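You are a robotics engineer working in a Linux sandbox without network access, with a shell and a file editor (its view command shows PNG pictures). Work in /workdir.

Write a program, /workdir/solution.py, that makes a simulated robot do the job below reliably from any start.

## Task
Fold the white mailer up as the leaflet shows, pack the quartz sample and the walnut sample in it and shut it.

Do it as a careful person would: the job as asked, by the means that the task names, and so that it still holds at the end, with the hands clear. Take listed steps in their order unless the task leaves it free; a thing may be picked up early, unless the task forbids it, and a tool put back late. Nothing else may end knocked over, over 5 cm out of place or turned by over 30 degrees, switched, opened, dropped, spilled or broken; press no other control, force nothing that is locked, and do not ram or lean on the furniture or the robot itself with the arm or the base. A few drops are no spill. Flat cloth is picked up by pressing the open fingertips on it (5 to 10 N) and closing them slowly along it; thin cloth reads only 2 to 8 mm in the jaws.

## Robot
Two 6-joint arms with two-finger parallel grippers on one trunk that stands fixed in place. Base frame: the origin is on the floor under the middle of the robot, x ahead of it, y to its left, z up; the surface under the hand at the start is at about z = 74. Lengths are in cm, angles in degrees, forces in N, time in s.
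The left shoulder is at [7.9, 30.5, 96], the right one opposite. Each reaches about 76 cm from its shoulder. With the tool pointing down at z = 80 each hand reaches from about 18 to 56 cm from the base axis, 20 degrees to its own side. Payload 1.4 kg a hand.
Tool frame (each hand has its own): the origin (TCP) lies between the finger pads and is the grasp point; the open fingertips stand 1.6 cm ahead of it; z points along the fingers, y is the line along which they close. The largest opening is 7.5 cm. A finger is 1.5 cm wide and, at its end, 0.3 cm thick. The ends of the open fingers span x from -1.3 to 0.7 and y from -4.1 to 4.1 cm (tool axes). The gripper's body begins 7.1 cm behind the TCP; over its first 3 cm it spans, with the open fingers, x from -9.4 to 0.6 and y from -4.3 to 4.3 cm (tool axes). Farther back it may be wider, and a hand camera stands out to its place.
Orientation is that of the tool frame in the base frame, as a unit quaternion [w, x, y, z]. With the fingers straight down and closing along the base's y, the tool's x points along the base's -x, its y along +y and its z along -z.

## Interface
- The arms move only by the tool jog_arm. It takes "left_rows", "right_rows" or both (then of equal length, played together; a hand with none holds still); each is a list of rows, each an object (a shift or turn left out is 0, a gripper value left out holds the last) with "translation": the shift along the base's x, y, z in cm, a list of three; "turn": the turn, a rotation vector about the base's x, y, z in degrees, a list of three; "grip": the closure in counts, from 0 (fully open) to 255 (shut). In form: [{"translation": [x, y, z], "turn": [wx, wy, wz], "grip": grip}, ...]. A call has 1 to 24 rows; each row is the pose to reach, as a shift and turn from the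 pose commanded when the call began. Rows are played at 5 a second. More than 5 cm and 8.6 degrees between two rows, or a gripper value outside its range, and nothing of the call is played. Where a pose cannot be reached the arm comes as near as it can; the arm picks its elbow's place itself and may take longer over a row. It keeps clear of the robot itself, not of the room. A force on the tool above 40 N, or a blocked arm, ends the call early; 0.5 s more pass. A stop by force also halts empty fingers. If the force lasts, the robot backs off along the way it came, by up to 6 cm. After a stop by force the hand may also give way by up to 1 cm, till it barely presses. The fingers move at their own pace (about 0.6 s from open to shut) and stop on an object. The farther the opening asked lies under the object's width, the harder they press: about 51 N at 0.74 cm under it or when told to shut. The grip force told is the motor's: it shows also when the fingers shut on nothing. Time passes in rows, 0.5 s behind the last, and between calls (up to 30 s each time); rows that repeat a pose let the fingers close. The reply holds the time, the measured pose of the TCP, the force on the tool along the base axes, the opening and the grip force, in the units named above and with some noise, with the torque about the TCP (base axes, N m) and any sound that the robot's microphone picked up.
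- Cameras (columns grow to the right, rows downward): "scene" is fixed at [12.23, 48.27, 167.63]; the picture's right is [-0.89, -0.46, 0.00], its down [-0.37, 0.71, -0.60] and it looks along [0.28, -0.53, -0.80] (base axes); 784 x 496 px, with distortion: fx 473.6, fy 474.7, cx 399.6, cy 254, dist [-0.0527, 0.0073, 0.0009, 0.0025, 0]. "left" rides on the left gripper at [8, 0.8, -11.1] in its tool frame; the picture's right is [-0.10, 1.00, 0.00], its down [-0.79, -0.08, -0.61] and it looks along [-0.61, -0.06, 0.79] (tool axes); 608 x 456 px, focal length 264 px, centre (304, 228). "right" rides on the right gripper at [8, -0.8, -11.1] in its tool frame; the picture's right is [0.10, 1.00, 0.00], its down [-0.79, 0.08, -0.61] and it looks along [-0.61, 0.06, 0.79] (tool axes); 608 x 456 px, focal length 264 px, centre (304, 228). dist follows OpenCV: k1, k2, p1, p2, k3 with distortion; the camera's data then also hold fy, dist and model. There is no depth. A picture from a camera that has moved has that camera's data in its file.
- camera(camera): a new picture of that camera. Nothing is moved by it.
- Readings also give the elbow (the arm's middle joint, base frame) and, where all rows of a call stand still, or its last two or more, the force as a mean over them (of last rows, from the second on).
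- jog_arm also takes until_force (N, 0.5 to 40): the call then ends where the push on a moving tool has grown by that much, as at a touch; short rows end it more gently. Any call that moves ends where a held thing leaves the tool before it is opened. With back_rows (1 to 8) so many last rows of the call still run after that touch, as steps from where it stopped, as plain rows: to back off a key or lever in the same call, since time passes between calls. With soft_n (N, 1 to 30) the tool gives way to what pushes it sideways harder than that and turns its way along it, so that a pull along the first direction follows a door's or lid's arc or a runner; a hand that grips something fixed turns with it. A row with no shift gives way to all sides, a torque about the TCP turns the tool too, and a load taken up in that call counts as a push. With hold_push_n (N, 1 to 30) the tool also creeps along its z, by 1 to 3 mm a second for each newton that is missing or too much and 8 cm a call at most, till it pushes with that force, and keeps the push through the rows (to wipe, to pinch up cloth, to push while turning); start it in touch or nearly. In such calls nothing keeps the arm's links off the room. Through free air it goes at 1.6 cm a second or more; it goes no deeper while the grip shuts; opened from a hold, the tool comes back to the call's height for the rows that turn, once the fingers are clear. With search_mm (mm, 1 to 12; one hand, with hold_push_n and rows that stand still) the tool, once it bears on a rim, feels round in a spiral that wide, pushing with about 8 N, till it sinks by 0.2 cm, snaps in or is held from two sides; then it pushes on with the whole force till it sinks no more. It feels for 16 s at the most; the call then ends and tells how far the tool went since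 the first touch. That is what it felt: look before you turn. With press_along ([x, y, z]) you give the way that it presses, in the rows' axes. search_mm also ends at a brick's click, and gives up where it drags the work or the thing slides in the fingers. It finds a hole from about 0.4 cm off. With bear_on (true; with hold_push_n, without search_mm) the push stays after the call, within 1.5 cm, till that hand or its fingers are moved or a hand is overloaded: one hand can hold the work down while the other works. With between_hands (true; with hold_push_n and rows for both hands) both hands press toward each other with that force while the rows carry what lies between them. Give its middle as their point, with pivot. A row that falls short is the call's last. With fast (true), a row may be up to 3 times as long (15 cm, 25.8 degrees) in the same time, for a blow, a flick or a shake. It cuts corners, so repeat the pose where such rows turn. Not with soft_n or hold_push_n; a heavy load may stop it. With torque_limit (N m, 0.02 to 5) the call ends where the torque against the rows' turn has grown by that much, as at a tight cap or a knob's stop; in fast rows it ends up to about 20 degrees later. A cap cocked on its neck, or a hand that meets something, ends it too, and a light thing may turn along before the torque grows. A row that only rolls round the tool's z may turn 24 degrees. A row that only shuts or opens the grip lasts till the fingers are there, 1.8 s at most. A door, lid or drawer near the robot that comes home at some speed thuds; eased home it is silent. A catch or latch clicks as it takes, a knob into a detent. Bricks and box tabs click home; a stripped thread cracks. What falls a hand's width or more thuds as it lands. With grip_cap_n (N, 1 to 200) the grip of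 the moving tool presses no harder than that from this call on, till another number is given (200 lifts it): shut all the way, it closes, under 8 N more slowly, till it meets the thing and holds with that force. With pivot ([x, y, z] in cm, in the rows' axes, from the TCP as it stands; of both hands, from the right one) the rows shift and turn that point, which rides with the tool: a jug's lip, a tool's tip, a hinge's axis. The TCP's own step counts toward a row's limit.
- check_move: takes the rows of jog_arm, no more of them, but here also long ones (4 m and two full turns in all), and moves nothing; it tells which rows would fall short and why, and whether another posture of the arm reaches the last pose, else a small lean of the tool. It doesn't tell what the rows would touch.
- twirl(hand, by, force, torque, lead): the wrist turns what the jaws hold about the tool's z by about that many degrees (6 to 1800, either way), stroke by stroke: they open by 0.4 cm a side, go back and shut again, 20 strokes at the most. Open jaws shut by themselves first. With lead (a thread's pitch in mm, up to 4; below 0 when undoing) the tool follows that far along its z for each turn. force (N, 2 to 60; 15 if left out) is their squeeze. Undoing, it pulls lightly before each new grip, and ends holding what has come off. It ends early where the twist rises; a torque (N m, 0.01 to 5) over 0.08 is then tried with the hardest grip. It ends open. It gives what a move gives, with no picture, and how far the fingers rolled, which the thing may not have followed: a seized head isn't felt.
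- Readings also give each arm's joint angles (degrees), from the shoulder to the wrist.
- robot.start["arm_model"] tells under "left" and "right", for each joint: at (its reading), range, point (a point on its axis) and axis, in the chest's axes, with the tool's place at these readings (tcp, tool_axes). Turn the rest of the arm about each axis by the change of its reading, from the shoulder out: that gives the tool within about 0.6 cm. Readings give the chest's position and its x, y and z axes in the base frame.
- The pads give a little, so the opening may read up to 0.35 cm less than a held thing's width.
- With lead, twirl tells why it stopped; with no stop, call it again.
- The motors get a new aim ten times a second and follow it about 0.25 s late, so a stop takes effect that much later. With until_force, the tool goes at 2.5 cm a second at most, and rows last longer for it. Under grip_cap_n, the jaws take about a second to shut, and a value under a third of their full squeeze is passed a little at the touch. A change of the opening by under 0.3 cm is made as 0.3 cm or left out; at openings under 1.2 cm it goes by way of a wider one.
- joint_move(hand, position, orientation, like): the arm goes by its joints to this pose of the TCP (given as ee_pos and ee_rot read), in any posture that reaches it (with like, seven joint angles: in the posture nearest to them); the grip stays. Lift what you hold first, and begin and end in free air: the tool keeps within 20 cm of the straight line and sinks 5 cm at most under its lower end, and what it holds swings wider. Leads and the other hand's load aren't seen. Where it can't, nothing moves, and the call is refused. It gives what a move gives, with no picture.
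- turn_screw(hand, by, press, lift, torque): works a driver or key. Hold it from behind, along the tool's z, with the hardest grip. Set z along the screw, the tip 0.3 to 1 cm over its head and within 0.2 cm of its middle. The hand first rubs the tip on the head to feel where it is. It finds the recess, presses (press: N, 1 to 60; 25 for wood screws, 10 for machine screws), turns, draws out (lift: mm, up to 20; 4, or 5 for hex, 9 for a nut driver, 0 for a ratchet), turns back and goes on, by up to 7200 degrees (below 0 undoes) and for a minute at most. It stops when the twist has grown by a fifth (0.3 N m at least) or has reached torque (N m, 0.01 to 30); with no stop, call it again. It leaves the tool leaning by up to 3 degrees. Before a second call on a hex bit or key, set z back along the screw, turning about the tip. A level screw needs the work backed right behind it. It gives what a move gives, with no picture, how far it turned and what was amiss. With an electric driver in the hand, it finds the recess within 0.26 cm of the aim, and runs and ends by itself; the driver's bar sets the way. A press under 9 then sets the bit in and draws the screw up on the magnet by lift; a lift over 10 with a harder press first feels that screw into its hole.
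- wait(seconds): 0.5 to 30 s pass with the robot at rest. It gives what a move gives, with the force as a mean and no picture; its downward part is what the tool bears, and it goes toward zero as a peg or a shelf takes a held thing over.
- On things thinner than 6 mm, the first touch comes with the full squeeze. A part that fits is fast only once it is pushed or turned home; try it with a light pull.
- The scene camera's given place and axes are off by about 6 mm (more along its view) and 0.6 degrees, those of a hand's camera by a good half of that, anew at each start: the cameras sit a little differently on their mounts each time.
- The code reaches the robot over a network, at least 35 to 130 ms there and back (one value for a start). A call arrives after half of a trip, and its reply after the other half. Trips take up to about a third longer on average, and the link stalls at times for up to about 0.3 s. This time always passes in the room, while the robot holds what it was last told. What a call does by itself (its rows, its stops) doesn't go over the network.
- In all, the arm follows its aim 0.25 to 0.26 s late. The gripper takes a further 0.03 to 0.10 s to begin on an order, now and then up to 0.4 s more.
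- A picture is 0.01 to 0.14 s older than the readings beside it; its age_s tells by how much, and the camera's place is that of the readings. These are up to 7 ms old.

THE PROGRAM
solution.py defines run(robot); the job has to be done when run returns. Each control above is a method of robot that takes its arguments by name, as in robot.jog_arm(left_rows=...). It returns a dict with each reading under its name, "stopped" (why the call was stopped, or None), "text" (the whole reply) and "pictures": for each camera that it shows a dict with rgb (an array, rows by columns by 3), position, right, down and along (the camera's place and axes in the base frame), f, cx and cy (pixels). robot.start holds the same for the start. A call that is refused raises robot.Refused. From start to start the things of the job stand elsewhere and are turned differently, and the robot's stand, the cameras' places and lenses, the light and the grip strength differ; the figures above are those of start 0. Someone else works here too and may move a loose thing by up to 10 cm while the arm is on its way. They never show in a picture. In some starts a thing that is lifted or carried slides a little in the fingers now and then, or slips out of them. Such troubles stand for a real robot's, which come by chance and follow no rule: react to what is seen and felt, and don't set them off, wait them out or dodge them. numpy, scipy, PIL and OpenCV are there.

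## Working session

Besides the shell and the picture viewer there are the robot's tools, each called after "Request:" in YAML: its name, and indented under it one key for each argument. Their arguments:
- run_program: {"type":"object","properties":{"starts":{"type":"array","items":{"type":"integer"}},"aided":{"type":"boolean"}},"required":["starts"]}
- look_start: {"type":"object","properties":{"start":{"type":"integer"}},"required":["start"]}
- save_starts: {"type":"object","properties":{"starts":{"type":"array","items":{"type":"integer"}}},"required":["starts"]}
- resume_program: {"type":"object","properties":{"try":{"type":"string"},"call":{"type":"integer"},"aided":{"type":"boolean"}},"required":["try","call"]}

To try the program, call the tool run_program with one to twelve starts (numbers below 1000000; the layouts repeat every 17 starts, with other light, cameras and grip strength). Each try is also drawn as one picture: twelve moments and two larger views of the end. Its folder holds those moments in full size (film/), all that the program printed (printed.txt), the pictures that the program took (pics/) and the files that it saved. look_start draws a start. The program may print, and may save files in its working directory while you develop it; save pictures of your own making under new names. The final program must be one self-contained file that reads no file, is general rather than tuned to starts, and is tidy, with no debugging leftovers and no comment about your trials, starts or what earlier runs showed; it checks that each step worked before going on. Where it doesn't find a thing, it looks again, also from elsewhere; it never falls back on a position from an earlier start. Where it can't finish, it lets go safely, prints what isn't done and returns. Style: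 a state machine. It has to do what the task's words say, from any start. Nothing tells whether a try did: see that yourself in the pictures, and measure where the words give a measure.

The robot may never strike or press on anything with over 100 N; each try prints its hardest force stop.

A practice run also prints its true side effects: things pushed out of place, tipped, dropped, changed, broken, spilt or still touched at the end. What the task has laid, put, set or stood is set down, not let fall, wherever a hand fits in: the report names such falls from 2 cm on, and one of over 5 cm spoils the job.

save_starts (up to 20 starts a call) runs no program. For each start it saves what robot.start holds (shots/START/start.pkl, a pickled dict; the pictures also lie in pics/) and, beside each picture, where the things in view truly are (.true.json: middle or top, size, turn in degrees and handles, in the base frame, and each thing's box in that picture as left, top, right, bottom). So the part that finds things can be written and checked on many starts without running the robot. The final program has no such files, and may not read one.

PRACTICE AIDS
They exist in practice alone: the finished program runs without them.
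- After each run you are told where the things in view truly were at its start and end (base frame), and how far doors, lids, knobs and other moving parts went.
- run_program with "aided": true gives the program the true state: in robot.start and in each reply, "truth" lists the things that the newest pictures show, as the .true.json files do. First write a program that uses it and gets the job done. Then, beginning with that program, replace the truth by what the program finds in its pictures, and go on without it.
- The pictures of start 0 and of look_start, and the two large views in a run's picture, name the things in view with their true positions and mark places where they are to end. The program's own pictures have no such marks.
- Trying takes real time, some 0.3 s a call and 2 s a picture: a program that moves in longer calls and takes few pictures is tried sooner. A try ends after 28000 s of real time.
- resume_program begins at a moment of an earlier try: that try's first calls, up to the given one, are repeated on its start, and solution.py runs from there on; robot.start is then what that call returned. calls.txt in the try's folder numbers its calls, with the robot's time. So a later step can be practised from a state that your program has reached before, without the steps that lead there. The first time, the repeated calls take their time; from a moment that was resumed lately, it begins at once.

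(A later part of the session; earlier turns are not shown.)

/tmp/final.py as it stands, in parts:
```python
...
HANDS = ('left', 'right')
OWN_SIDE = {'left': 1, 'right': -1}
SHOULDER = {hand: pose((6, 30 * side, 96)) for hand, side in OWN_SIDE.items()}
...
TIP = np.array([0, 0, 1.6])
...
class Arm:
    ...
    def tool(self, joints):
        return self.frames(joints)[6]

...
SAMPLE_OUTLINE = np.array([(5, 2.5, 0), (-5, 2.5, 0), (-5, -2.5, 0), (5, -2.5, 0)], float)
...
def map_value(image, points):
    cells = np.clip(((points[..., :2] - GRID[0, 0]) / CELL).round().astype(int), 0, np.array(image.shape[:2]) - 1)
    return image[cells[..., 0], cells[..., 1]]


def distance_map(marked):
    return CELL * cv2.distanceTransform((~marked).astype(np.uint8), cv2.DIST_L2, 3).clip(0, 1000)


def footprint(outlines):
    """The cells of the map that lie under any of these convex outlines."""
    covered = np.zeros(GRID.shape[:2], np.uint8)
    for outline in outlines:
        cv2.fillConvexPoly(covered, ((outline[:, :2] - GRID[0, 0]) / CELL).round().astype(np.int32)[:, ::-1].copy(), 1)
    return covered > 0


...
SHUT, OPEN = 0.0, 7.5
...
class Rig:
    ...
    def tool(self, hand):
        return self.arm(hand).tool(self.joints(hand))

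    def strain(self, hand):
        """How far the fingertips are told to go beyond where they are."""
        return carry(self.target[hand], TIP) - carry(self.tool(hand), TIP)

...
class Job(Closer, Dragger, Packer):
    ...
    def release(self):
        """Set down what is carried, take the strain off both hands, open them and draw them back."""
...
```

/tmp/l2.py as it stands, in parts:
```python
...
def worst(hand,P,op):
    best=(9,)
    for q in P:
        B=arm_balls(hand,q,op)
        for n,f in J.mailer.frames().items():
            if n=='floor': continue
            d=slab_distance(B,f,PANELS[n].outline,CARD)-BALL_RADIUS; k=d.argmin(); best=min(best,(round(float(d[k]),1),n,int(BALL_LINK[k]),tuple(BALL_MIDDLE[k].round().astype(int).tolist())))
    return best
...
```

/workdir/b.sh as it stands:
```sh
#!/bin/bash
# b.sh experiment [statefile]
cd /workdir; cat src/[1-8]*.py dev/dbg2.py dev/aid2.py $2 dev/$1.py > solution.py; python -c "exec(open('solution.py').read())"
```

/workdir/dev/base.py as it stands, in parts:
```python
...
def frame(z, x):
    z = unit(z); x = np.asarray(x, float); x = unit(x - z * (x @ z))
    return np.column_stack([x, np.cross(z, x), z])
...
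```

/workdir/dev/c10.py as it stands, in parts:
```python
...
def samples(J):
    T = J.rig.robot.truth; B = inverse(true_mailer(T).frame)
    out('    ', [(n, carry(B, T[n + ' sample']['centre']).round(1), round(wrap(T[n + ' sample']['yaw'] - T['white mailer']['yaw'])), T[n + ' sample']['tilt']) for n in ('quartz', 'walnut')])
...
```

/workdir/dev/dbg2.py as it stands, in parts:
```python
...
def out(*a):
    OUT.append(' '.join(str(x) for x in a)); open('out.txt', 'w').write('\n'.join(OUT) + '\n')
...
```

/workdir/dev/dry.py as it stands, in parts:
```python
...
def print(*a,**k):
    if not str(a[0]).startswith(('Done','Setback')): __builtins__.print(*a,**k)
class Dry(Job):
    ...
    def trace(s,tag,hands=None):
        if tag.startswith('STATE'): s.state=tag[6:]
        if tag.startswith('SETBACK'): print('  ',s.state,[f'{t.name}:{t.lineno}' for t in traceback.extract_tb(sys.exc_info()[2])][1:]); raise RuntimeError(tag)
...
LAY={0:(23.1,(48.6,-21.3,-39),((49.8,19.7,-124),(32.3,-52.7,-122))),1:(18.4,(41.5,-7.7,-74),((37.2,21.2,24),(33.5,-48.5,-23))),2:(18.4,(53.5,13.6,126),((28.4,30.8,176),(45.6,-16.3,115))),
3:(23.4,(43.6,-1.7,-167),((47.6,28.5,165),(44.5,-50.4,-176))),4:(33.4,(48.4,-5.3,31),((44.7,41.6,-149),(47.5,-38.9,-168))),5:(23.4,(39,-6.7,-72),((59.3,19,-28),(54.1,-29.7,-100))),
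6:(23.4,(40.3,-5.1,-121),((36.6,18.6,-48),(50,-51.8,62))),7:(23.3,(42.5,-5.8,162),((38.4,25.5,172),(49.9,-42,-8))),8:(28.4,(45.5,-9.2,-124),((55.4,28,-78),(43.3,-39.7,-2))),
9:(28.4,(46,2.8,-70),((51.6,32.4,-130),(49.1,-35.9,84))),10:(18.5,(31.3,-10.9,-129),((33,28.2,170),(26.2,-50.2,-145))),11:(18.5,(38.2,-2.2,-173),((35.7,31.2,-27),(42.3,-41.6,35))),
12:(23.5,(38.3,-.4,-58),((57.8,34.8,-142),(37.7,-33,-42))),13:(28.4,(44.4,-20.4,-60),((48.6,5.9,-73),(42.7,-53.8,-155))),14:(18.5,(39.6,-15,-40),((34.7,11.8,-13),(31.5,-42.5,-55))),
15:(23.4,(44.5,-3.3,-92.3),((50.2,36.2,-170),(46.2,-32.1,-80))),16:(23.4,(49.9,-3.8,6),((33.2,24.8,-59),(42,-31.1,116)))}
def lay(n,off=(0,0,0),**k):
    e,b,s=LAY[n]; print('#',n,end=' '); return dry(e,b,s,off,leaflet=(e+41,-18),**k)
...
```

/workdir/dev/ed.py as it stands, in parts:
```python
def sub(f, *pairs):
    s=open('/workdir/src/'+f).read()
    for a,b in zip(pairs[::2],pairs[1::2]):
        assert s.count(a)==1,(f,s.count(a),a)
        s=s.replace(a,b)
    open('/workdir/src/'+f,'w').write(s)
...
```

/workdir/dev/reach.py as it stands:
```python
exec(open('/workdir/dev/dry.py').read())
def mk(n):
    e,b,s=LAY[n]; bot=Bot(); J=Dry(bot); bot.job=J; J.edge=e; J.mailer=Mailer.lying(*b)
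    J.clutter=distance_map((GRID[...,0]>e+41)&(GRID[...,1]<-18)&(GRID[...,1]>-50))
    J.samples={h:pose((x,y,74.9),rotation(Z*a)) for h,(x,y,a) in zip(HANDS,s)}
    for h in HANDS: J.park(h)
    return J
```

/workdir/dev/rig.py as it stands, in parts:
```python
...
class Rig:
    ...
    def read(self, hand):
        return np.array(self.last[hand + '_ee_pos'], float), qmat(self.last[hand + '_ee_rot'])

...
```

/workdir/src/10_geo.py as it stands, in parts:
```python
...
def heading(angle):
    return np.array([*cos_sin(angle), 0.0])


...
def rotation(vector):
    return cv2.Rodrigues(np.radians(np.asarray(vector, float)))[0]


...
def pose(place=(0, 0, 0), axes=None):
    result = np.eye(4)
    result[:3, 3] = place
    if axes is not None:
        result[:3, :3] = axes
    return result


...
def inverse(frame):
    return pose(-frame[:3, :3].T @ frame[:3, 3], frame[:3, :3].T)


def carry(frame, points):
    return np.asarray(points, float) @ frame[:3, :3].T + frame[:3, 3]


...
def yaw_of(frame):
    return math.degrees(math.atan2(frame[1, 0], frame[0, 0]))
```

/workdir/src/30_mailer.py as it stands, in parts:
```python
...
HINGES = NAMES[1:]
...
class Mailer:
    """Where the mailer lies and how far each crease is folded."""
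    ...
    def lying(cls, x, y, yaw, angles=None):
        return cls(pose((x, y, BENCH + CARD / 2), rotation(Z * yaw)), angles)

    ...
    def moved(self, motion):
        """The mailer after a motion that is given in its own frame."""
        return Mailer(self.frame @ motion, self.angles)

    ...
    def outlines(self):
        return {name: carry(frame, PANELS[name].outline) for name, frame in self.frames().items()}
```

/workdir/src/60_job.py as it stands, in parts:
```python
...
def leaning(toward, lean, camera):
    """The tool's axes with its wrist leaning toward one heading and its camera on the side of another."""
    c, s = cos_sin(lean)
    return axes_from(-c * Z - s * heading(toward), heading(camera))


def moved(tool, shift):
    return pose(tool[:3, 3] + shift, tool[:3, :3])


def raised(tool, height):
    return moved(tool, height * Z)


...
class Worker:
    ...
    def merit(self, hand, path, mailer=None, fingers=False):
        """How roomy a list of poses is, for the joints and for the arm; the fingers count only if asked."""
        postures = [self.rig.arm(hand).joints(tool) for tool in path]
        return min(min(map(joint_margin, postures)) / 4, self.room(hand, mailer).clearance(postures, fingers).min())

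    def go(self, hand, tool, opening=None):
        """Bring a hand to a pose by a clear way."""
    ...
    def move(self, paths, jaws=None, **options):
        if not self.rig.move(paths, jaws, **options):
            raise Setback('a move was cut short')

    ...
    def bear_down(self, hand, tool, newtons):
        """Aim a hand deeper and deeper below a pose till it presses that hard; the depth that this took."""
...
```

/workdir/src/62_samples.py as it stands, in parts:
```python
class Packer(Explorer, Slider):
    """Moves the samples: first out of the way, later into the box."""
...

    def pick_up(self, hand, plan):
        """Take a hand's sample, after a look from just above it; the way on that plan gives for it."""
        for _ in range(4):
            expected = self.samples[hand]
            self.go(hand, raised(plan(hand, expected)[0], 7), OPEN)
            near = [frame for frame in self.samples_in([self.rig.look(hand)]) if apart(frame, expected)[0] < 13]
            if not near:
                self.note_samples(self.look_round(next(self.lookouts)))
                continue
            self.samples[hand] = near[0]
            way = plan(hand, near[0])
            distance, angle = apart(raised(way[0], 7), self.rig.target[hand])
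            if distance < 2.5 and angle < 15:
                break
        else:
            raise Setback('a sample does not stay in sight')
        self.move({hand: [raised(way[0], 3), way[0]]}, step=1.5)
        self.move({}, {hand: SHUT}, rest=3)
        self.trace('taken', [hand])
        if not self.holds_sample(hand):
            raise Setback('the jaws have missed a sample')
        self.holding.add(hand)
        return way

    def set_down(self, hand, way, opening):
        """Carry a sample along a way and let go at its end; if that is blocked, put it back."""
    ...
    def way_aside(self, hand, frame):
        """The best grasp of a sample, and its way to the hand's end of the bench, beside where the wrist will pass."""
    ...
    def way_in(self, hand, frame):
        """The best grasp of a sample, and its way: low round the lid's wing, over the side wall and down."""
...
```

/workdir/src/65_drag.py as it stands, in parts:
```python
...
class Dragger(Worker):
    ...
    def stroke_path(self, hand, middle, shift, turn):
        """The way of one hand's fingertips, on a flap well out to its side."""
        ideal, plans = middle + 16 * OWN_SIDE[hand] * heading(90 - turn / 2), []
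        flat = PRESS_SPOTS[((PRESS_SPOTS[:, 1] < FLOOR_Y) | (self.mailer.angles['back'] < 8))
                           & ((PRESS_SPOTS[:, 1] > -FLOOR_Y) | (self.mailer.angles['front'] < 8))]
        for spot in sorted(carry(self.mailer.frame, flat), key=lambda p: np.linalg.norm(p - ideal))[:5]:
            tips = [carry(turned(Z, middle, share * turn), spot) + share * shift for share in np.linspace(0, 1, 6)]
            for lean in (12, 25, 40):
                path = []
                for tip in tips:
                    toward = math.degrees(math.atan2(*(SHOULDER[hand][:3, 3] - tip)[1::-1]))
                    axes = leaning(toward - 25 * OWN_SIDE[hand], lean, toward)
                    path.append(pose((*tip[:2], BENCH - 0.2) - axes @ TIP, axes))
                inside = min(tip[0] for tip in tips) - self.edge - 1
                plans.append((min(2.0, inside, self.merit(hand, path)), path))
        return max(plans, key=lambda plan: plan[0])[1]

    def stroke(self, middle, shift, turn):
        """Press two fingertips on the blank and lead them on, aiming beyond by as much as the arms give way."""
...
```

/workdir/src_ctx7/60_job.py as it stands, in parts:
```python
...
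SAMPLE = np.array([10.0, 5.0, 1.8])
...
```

```bash
cd /workdir; nproc; cat > /tmp/r2.py <<'E'
exec(open('/workdir/dev/reach.py').read())
import multiprocessing as mp
def one(n):
    J=mk(n); e,b,s=LAY[n]; out=[]; S0=dict(J.samples); cov=distance_map(footprint(J.mailer.outlines().values()))
    for h in HANDS:
        J.samples=dict(S0); row=[]
        for r,a in [(0,0)]+[(r,a) for r in (6,10) for a in range(0,360,45)]:
            f=moved(S0[h],r*heading(a)); c=carry(f,SAMPLE_OUTLINE)
            if c[:,0].min()<e or map_value(cov,c).min()<0.3 or map_value(J.clutter,c).min()<0.3: continue
            if OWN_SIDE[h]*f[1,3]>=44: continue
            J.samples[h]=f; w=J.way_aside(h,f); m0=J.merit(h,[raised(w[0],7),w[0]]); m=J.merit(h,[raised(w[0],7),*w,raised(w[-1],7)])
            if m<2 or r==0: row.append(f'({f[0,3]:.0f},{f[1,3]:.0f}):{m0:.1f}/{m:.1f}')
        out.append(f'{n} e{e} {h} yaw{yaw_of(S0[h]):.0f} '+' '.join(row))
    return '\n'.join(out)
with mp.Pool(4) as p:
    for t in p.imap(one,range(17)): print(t,flush=True)
E
time OMP_NUM_THREADS=1 python /tmp/r2.py
```

```text
2
0 e23.1 left yaw-124 (50,20):5.7/5.4
0 e23.1 right yaw-122 
1 e18.4 left yaw24 (37,21):5.8/5.4
1 e18.4 right yaw-23 
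2 e18.4 left yaw176 (28,31):4.3/3.4
2 e18.4 right yaw115 (46,-16):4.9/2.8
3 e23.4 left yaw165 (48,28):5.8/5.4
3 e23.4 right yaw-176 
4 e33.4 left yaw-149 (45,42):5.7/5.6
4 e33.4 right yaw-168 (48,-39):5.6/5.6
5 e23.4 left yaw-28 (59,19):5.3/5.3 (69,19):1.9/1.9 (66,26):1.9/1.9 (66,12):1.9/1.9
5 e23.4 right yaw-100 (54,-30):3.2/3.2 (60,-30):-2.5/-2.5 (58,-25):-0.6/-0.6 (58,-34):-1.6/-1.6 (61,-23):-2.5/-2.5
6 e23.4 left yaw-48 (37,19):5.8/5.4
6 e23.4 right yaw62 
7 e23.3 left yaw172 (38,26):5.8/5.4
7 e23.3 right yaw-8 (50,-42):3.7/3.7
8 e28.4 left yaw-78 (55,28):3.5/3.5 (61,28):-2.5/-2.5 (60,32):-2.5/-2.5 (65,28):-2.5/-2.5 (62,35):-2.5/-2.5 (62,21):0.2/0.2
8 e28.4 right yaw-2 (43,-40):5.8/5.8
9 e28.4 left yaw-130 (52,32):5.1/5.1
9 e28.4 right yaw84 (49,-36):5.7/5.7 (59,-36):-2.5/-2.5
10 e18.5 left yaw170 (33,28):5.8/5.4
10 e18.5 right yaw-145 
11 e18.5 left yaw-27 (36,31):5.8/5.7
11 e18.5 right yaw35 (42,-42):4.1/4.1
12 e23.5 left yaw-142 (58,35):5.4/5.4 (68,35):1.9/1.9 (65,42):1.9/1.9 (65,28):1.6/1.6
12 e23.5 right yaw-42 (38,-33):5.8/5.8
13 e28.4 left yaw-73 (49,6):5.4/5.4 (59,6):1.9/1.9
13 e28.4 right yaw-155 
14 e18.5 left yaw-13 (35,12):5.8/5.4
14 e18.5 right yaw-55 (32,-42):5.6/5.6
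15 e23.4 left yaw-170 (50,36):5.7/5.4
15 e23.4 right yaw-80 (56,-32):1.0/1.0
16 e23.4 left yaw-59 (33,25):5.8/5.4
16 e23.4 right yaw116 (42,-31):5.8/5.8
real	2m0.851s
user	3m38.864s
sys	0m0.276s
```

```bash
cd /workdir; cat > /tmp/r3.py <<'E'
exec(open('/workdir/dev/reach.py').read())
import multiprocessing as mp
def boxed(J,h):
    A={n:90. for n in HINGES if 'wing' not in n and n not in ('lid','tuck')}
    J.mailer=Mailer.lying(max(41,J.edge+14.5),-3*OWN_SIDE[h],-90+38*OWN_SIDE[h],J.ANG)
def one(job):
    n,h=job
    J=mk(n); e,b,s=LAY[n]; out=[]; S0=dict(J.samples)
    for g in HANDS:
        if OWN_SIDE[g]*S0[g][1,3]<44:
            w=J.way_aside(g,S0[g]); S0[g]=w[-1]@inverse(w[0])@S0[g]
    J.ANG=ANG; boxed(J,h); J.packed=[] if h=='left' else ['left']
    cov=distance_map(footprint(J.mailer.outlines().values()))
    J.samples=dict(S0); row=[]
    for r,a in [(0,0)]+[(r,a) for r in (10,) for a in range(0,360,45)]:
        f=moved(S0[h],r*heading(a)); c=carry(f,SAMPLE_OUTLINE)
        if c[:,0].min()<e or map_value(cov,c).min()<0.3 or map_value(J.clutter,c).min()<0.3: continue
        J.samples[h]=f; w=J.way_in(h,f); m0=J.merit(h,[raised(w[0],7),w[0]]); m=J.merit(h,[raised(w[0],7),*w])
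        if m<0.8 or m0<2 or r==0: row.append(f'({f[0,3]:.0f},{f[1,3]:.0f}):{m0:.1f}/{m:.1f}')
    return f'{n} e{e} {h} yaw{yaw_of(S0[h]):.0f} '+' '.join(row)
class Stop(Exception): pass
def _p(s):
    global ANG; ANG=dict(s.mailer.angles); raise RuntimeError('x')
Dry.pack_samples=_p
lay(15); print(ANG)
with mp.Pool(2) as p:
    for t in p.imap(one,[(n,h) for n in range(17) for h in HANDS]): print(t,flush=True)
E
time OMP_NUM_THREADS=1 python /tmp/r3.py
```

```text
# 15    STOP x
edge 23.4 off (0, 0, 0): calls 303 pics 78 rows 2071 cpu 23 
{'front': 86, 'back': 87, 'lid': 0.0, 'tuck': 0.0, 'front ear+': 85, 'back ear+': 85, 'wing+': 0.0, 'outer+': 90, 'rim+': 90, 'inner+': 90, 'front ear-': 85, 'back ear-': 85, 'wing-': 0.0, 'outer-': 90, 'rim-': 90, 'inner-': 90}
0 e23.1 left yaw-180 (50,50):4.9/1.7
0 e23.1 right yaw-122 (32,-53):2.1/1.7
1 e18.4 left yaw-0 (45,50):4.9/1.7
1 e18.4 right yaw-23 (34,-48):1.3/1.3 (34,-38):1.3/1.3 (26,-41):-2.4/-2.4 (26,-56):1.7/1.7
2 e18.4 left yaw150 (45,50):4.9/1.7
2 e18.4 right yaw-180 (30,-50):1.8/1.7 (30,-40):0.2/0.2
3 e23.4 left yaw-180 (50,50):4.9/1.7
3 e23.4 right yaw-176 (44,-50):4.9/1.7
4 e33.4 left yaw-180 (42,50):4.9/1.7
4 e33.4 right yaw-180 (42,-50):4.9/1.8
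5 e23.4 left yaw-0 (50,50):4.9/1.7
5 e23.4 right yaw-150 (32,-50):4.9/1.7 (32,-40):1.5/1.5
6 e23.4 left yaw0 (50,50):4.9/1.7
6 e23.4 right yaw62 (50,-52):4.0/1.7 (57,-45):1.6/1.6 (50,-62):-2.5/-2.5 (57,-59):-2.5/-2.5
7 e23.3 left yaw-180 (50,50):4.9/1.7
7 e23.3 right yaw-0 (32,-50):2.2/1.7
8 e28.4 left yaw0 (37,50):4.9/1.7
8 e28.4 right yaw0 (37,-50):4.9/1.8
9 e28.4 left yaw-180 (37,50):4.9/1.7
9 e28.4 right yaw0 (37,-50):4.9/1.8
10 e18.5 left yaw-180 (46,50):4.9/1.7
10 e18.5 right yaw-145 (26,-50):4.8/1.7 (26,-40):0.3/0.3
11 e18.5 left yaw-0 (46,50):4.9/1.7
11 e18.5 right yaw-0 (30,-50):1.8/1.7 (30,-40):0.2/0.2
12 e23.5 left yaw-180 (51,50):4.9/1.7
12 e23.5 right yaw0 (32,-50):2.3/1.7
13 e28.4 left yaw-0 (37,50):4.9/1.7
13 e28.4 right yaw-155 (43,-54):1.9/1.7 (53,-54):1.9/1.7 (50,-47):1.9/1.7 (43,-44):1.9/1.7 (36,-47):1.9/1.7 (36,-61):1.9/1.7 (43,-64):1.9/1.7 (50,-61):1.9/1.7
14 e18.5 left yaw0 (46,50):4.9/1.7
14 e18.5 right yaw0 (30,-50):1.8/1.7 (30,-40):0.2/0.2
15 e23.4 left yaw-180 (50,50):4.9/1.7
15 e23.4 right yaw-0 (32,-50):2.3/1.7
16 e23.4 left yaw-0 (50,50):4.9/1.7
16 e23.4 right yaw-180 (32,-50):2.3/1.7
real	1m57.249s
user	3m15.710s
sys	0m0.499s
```

```bash
cd /workdir; cat dev/ed.py; cat dev/c18.py; cat dev/dbg2.py | head -70; cat dev/aid2.py | head -60; cat /tmp/s.txt
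```

```text
def sub(f, *pairs):
    s=open('/workdir/src/'+f).read()
    for a,b in zip(pairs[::2],pairs[1::2]):
        assert s.count(a)==1,(f,s.count(a),a)
        s=s.replace(a,b)
    open('/workdir/src/'+f,'w').write(s)
def between(f,a,b):
    s=open('/workdir/src/'+f).read(); i=s.index(a); return s[i:s.index(b,i)] if b else s[i:]
HIDE = True
def main(robot):
    J = make(robot, Job); trace = J.trace; count = [0]
    def things():
        T = robot.truth; B = inverse(true_mailer(T).frame)
        return ' '.join(f"{n[0]}{T[n + ' sample']['centre'][:2]} in{carry(B, T[n + ' sample']['centre']).round(1)} t{T[n + ' sample']['tilt']}" for n in ('quartz', 'walnut') if n + ' sample' in T)
    def t(tag, hands=HANDS):
        if tag.startswith('STATE'):
            show(J.rig, '*' + tag[6:]); J.save()
            if tag[6:] == 'fold_wings': out('*', things())
            if tag[6:] == globals().get('UNTIL'): raise RuntimeError('until')
            return
        if tag.startswith('SETBACK'):
            import traceback, sys; out('*', [f'{t.name}:{t.lineno}' for t in traceback.extract_tb(sys.exc_info()[2])][1:])
            trace('*' + tag, hands); count[0] += 1
            if count[0] >= globals().get('MAXSB', 3): raise RuntimeError('stop')
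            return
        trace(tag, hands)
        if tag == 'seen' and 'white mailer' in robot.fresh:
            m, T = J.fit.mailer, true_mailer(robot.truth)
            bad = {short(n): round(a - T.angles[n]) for n, a in m.angles.items() if abs(a - T.angles[n]) > 6 and not (n[-1] in '+-' and n[:4] != 'wing' and abs(T.angles[n] - 90) < 12) and not ('ear' in n and T.angles[n] < 0)}
            d = (m.centre - T.centre)[:2]
            if bad or np.abs(d).max() > .6 or abs(wrap(m.yaw - T.yaw)) > 2 or J.fit.share() < .55: out(f'* [{robot.n}] misfit {d.round(1)} {wrap(m.yaw - T.yaw):.0f} {bad} share {J.fit.share():.2f}')
        if tag in ('down', 'taken') and hands != HANDS or tag[:4] == 'felt': out('*   ', tag, things())
    J.trace = t
    if 'hook' in globals(): hook(J)
    J.run(globals().get('FROM', 'explore')); J.rig.wait(10); J.peek('*end'); out('*', things())
# ---- dev only
import pickle, time
T0 = time.time()
LOG = []; OUT = []; HIDE = False
KNOWN = ('stopped','text','time_s','pictures','truth','chest position','chest axes','taken','stops so far')
def out(*a):
    OUT.append(' '.join(str(x) for x in a)); open('out.txt', 'w').write('\n'.join(OUT) + '\n')
np.set_printoptions(suppress=True, precision=2, linewidth=220, formatter={'float_kind': lambda v: f'{v:.3g}'})
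def packed(r):
    r = dict(r); r['pictures'] = {c: {**p, 'rgb': cv2.imencode('.jpg', p['rgb'], [cv2.IMWRITE_JPEG_QUALITY, 97])[1]} for c, p in (r.get('pictures') or {}).items()}
    return r
class Spy:
    def __init__(s, robot): s.r = robot; s.start = robot.start; s.Refused = robot.Refused; s.n = 0; s.truth = {t['name']: t for t in robot.start.get('truth') or []}; s.fresh = set(s.truth); s.t = 0; s.rig = None; s.job = None
    def __getattr__(s, name):
        def f(**k):
            before = s.job.snapshot() if s.job else None
            r = getattr(s.r, name)(**k); s.n += 1; s.t = r.get('time_s', s.t)
            if r.get('truth') is not None: s.fresh = {t['name'] for t in r['truth']}; s.truth.update({t['name']: t for t in r['truth']})
            LOG.append(dict(kind=name, n=s.n, args={a: b for a, b in k.items() if not a.endswith('rows')}, reply=packed(r), rows={a: b[-1] for a, b in k.items() if a.endswith('rows')}, before=before))
            if name not in ('camera', 'check_move'):
                extra = {a: b for a, b in r.items() if a not in KNOWN and not any(a.endswith(e) for e in ('ee_pos','ee_rot','contact_force','moment','opening','grasp_force','joint angles','elbow','mean force',"tool's z of"))}
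                if extra or r.get('stopped'): out('   !', s.n, (r.get('stopped') or '')[:90], str({a: b for a, b in extra.items() if not a.startswith('stopped')})[:200])
            return r
        return f
TN = {'front wall':'front','back wall':'back','lid':'lid','tuck flap':'tuck'}
for _w, _t in (('right','+'),('left','-')):
    TN.update({f'{_w} front ear':'front ear'+_t, f'{_w} back ear':'back ear'+_t, f'{_w} outer wall':'outer'+_t, f'{_w} wall top':'rim'+_t, f'{_w} inner wall':'inner'+_t, f'{_w} lid wing':'wing'+_t})
def short(n): return ''.join(w[0] for w in n[:-1].split()) + n[-1] if n[-1] in '+-' else n
def true_angles(T): return {TN[n[13:]]: t['now'] for n, t in T.items() if 'now' in t and n[13:] in TN}
def true_mailer(T):
    m = T['white mailer']; return Mailer.lying(*m['centre'][:2], m['yaw'], true_angles(T))
def show(g, tag='', hands=()):
    s = g.robot; m = s.truth.get('white mailer'); txt = ''
    if m: txt = f"{m['centre']} y{m['yaw']} t{m['tilt']}{'' if 'white mailer' in s.fresh else '?'} " + ' '.join(f"{short(TN[n[13:]])}={t['now']:.0f}{'' if n in s.fresh else '?'}" for n, t in s.truth.items() if 'now' in t and abs(t['now']) > 1.5 and not (TN[n[13:]][:3] not in ('lid', 'tuc', 'win') and HIDE and abs(t['now'] - 90) < 4.5))
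    for h in hands: txt += f" | {h[0]} s{g.strain(h).round(1)} F{g.force(h).round()} o{g.opening(h)}"
    out(f'[{s.n} t={s.t:.0f}' + (f' w{(time.time() - T0) / 60:.1f}' if tag[0] == '*' else '') + f'] {tag}: {txt}')
def dev_run(robot, main):
    spy = Spy(robot); LOG.append(dict(kind='start', n=0, reply=dict(robot.start)))
    try: main(spy)
    finally: pickle.dump(LOG, open('log.pkl', 'wb'))
class Aid:
    fit = None
    def trace(s, tag, hands=HANDS):
        if tag == 'seen':
            m = s.fit.mailer; out(f"      seen {m.centre.round(1)} y{m.yaw:.1f} t{math.degrees(math.acos(min(1, m.frame[2, 2]))):.0f} " + ' '.join(f'{short(n)}={a:.0f}' for n, a in m.angles.items() if abs(a) > 1.5 and not (HIDE and n[:3] not in ('lid', 'tuc', 'win') and abs(a - 90) < 4.5)), f'({s.fit.share():.2f} of {len(s.fit.sure)})'); hands = ()
        show(s.rig, tag, hands)
    def snapshot(s):
        if s.mailer is None: return None
        return dict(errors=s.rig.calibration.errors.round(3).tolist(), frame=s.mailer.frame.round(5).tolist(), angles={k: round(float(a), 1) for k, a in s.mailer.angles.items()}, edge=s.edge, packed=list(s.packed), locked=list(s.locked), command={h: c.round(5).tolist() for h, c in s.rig.command.items()}, target={h: c.round(5).tolist() for h, c in s.rig.target.items()}, holding=list(s.holding), jaws={h: float(j) for h, j in s.rig.jaws.items()}, samples={k: f.round(4).tolist() for k, f in s.samples.items()}, clutter=[(k, int(np.flatnonzero(r)[0]), int(np.flatnonzero(r)[-1])) for k, r in enumerate(s.clutter == 0) if r.any()])
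    def save(s):
        out('SAVE', s.rig.robot.n); open(f'state{s.rig.robot.n}.txt', 'w').write('STATE=' + repr(s.snapshot()) + '\n')
    def restore(s):
        s.rig.calibration = Calibration(np.array(STATE['errors'])); s.mailer = Mailer(np.array(STATE['frame']), STATE['angles']); s.edge = STATE['edge']; s.packed = list(STATE["packed"]); s.locked = set(STATE['locked']); s.holding.update(STATE.get('holding', ()))
        s.rig.command = {h: np.array(c) for h, c in STATE['command'].items()}; s.rig.target = {h: np.array(c) for h, c in STATE['target'].items()}; s.rig.jaws = STATE['jaws']; s.samples = {k: np.array(f) for k, f in STATE['samples'].items()}
        m = np.zeros(GRID.shape[:2], bool)
        for k, a, b in STATE['clutter']: m[k, a:b + 1] = True
        s.clutter = distance_map(m)
    def peek(s, tag, cameras=('left', 'right')):
        for c in cameras: s.rig.robot.camera(camera=c)
        s.trace(tag)
def make(robot, *bases):
    P = robot.start.setdefault('pictures', {})
    for c in CAMERAS:
        if c not in P: P[c] = robot.camera(camera=c)['pictures'][c]
    J = type('J', (Aid, *bases), {})(robot); robot.job = J
    if 'STATE' in globals(): J.restore()
    return J
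def run(robot):
    def guarded(spy):
        try: main(spy)
        except Exception as e:
            import traceback; out('FAIL', repr(e), [f'{t.name}:{t.lineno}' for t in traceback.extract_tb(e.__traceback__)][2:])
        for c in CAMERAS: spy.camera(camera=c)
    dev_run(robot, guarded)
MAXSB=4
```

```bash
cd /workdir
python - <<'E'
import sys; sys.path.insert(0,'dev')
from ed import *
sub('62_samples.py','''    def pick_up(self, hand, plan):
        """Take a hand's sample, after a look from just above it; the way on that plan gives for it."""
        for _ in range(4):
            expected = self.samples[hand]
            self.go(hand, raised(plan(hand, expected)[0], 7), OPEN)
''','''    def draw_in(self, hand):
        """Press the fingertips on a sample that the jaws cannot get round, and slide it toward where they can."""
        top, strokes = carry(self.samples[hand], Z * SAMPLE[2] / 2), []
        shift = np.array([max(40, self.edge + 12), OWN_SIDE[hand] * 44, top[2]]) - top
        shift *= 12 / max(12.0, np.linalg.norm(shift))
        for lean in (-15, 0, 15, 30, 45):
            axes = leaning(toward_shoulder(hand, top), lean, toward_shoulder(hand, top))
            strokes.append([pose(tip - axes @ TIP, axes) for tip in (top, top + shift)])
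        start, end = max(strokes, key=lambda stroke: min(3, self.merit(hand, [raised(stroke[0], 4), *stroke])))
        self.go(hand, raised(start, 4), SHUT)
        depth = self.bear_down(hand, start, 8)
        self.trace(f'pressed {depth:.1f}', [hand])
        self.move({hand: [raised(end, -depth)]}, step=1, rest=1)
        self.trace('drawn', [hand])
        self.samples[hand] = moved(self.samples[hand], shift - self.rig.strain(hand) * (1, 1, 0))
        self.move({hand: [raised(self.rig.tool(hand), height) for height in (1, 4)]}, step=1.5)

    def pick_up(self, hand, plan):
        """Take a hand's sample, after a look from just above it; the way on that plan gives for it."""
        for _ in range(6):
            expected = self.samples[hand]
            grasp = plan(hand, expected)[0]
            if self.merit(hand, [raised(grasp, 7), grasp]) < 0.6:
                self.draw_in(hand)
                continue
            self.go(hand, raised(grasp, 7), OPEN)
''',"'a sample does not stay in sight'","'a sample does not stay in sight and reach'")
sub('60_job.py','''def moved(tool, shift):''','''def toward_shoulder(hand, point):
    return math.degrees(math.atan2(*(SHOULDER[hand][:3, 3] - point)[1::-1]))


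def moved(tool, shift):''')
sub('65_drag.py',"toward = math.degrees(math.atan2(*(SHOULDER[hand][:3, 3] - tip)[1::-1]))","toward = toward_shoulder(hand, tip)")
E
cat > /tmp/r4.py <<'E'
exec(open('/workdir/dev/reach.py').read())
for n,h,x,y,a in [(8,'left',61,25.2,-80),(8,'left',65.4,28,-78),(8,'left',62,35,-78),(5,'right',61,-23,-100),(5,'right',58,-34,-100),(9,'right',59,-36,84),(6,'right',57,-59,62),(6,'right',50,-62,62),(1,'right',26,-41,-23),(2,'right',30,-40,180),(5,'left',69,19,-80),(10,'right',24,-36,0)]:
    J=mk(n); J.samples[h]=pose((x,y,74.9),rotation(Z*a)); J.state='clear_samples'; J.rig.look=lambda c:None; bot=J.rig.robot; bot.worst={}
    calls=[]; d=J.draw_in
    J.draw_in=lambda hand:(d(hand),calls.append(J.samples[hand][:2,3].round().tolist()+[round(math.degrees(math.acos(-J.rig.target[hand][2,2])))]))
    try: J.pick_up(h,J.way_aside); r='ok'
    except Setback as e: r=e
    print(n,h,x,y,a,r,calls,'; '.join(k+' '+','.join(f'{a}={v:.1f}' for a,v in w.items() if v<1.5 and 'sample' not in a) for k,w in bot.worst.items() if min(w.values())<1.5))
E
time python /tmp/r4.py
```

```text
8 left 61 25.2 -80 ok [[52.0, 33.0, 30]] 
8 left 65.4 28 -78 ok [[55.0, 34.0, 30]] 
8 left 62 35 -78 ok [[51.0, 40.0, 30]] 
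5 right 61 -23 -100 ok [[53.0, -31.0, 45]] 
5 right 58 -34 -100 ok [[48.0, -40.0, 45]] 
9 right 59 -36 84 ok [[48.0, -41.0, 30]] 
6 right 57 -59 62 ok [[48.0, -51.0, 30]] 
6 right 50 -62 62 ok [[44.0, -52.0, 30]] 
1 right 26 -41 -23 ok [] 
2 right 30 -40 180 ok [] 
5 left 69 19 -80 ok [[60.0, 27.0, 45]] 
10 right 24 -36 0 ok [] 
real	0m22.953s
user	0m20.302s
sys	0m0.125s
```

```bash
cd /workdir; cat > /tmp/s.txt <<'E'
MAXSB=4
UNTIL='drag_blank'
def hook(J):
    clear=J.clear_samples; done=[]
    def tr(tag):
        J.rig.robot.camera(camera='scene'); T=J.rig.robot.truth
        out('*',tag,[(f[:2,3].round(1).tolist(),round(yaw_of(f))) for f in J.samples.values()],'true',[(T[n]['centre'][:2],T[n]['yaw']) for n in ('quartz sample','walnut sample') if n in T])
    d=J.draw_in
    def draw(hand):
        tr('before '+hand); t=J.trace; J.trace=lambda tag,hands=HANDS:t('*'+tag,hands); d(hand); J.trace=t; J.rig.robot.camera(camera=hand); tr('after')
    J.draw_in=draw
    def c():
        if not done and not (27<J.edge<30 and J.samples['left'][0,3]>54):
            done.append(1)
            for h in HANDS: J.draw_in(h)
        clear()
        if J.edge<20:
            def plan(hand,frame):
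                g=J.way_aside(hand,frame)[0]; leave=pose((26,-41,frame[2,3]),frame[:3,:3])@inverse(frame)@g
                return [g,raised(g,1),raised(leave,1),leave]
            way=J.pick_up('right',plan); J.set_down('right',way,OPEN); J.move({'right':[raised(way[-1],4)]}); J.draw_in('right'); J.pick_up('right',J.way_aside); J.release()
    J.clear_samples=c
E
./b.sh c18 /tmp/s.txt
```

```text
(no output)
```

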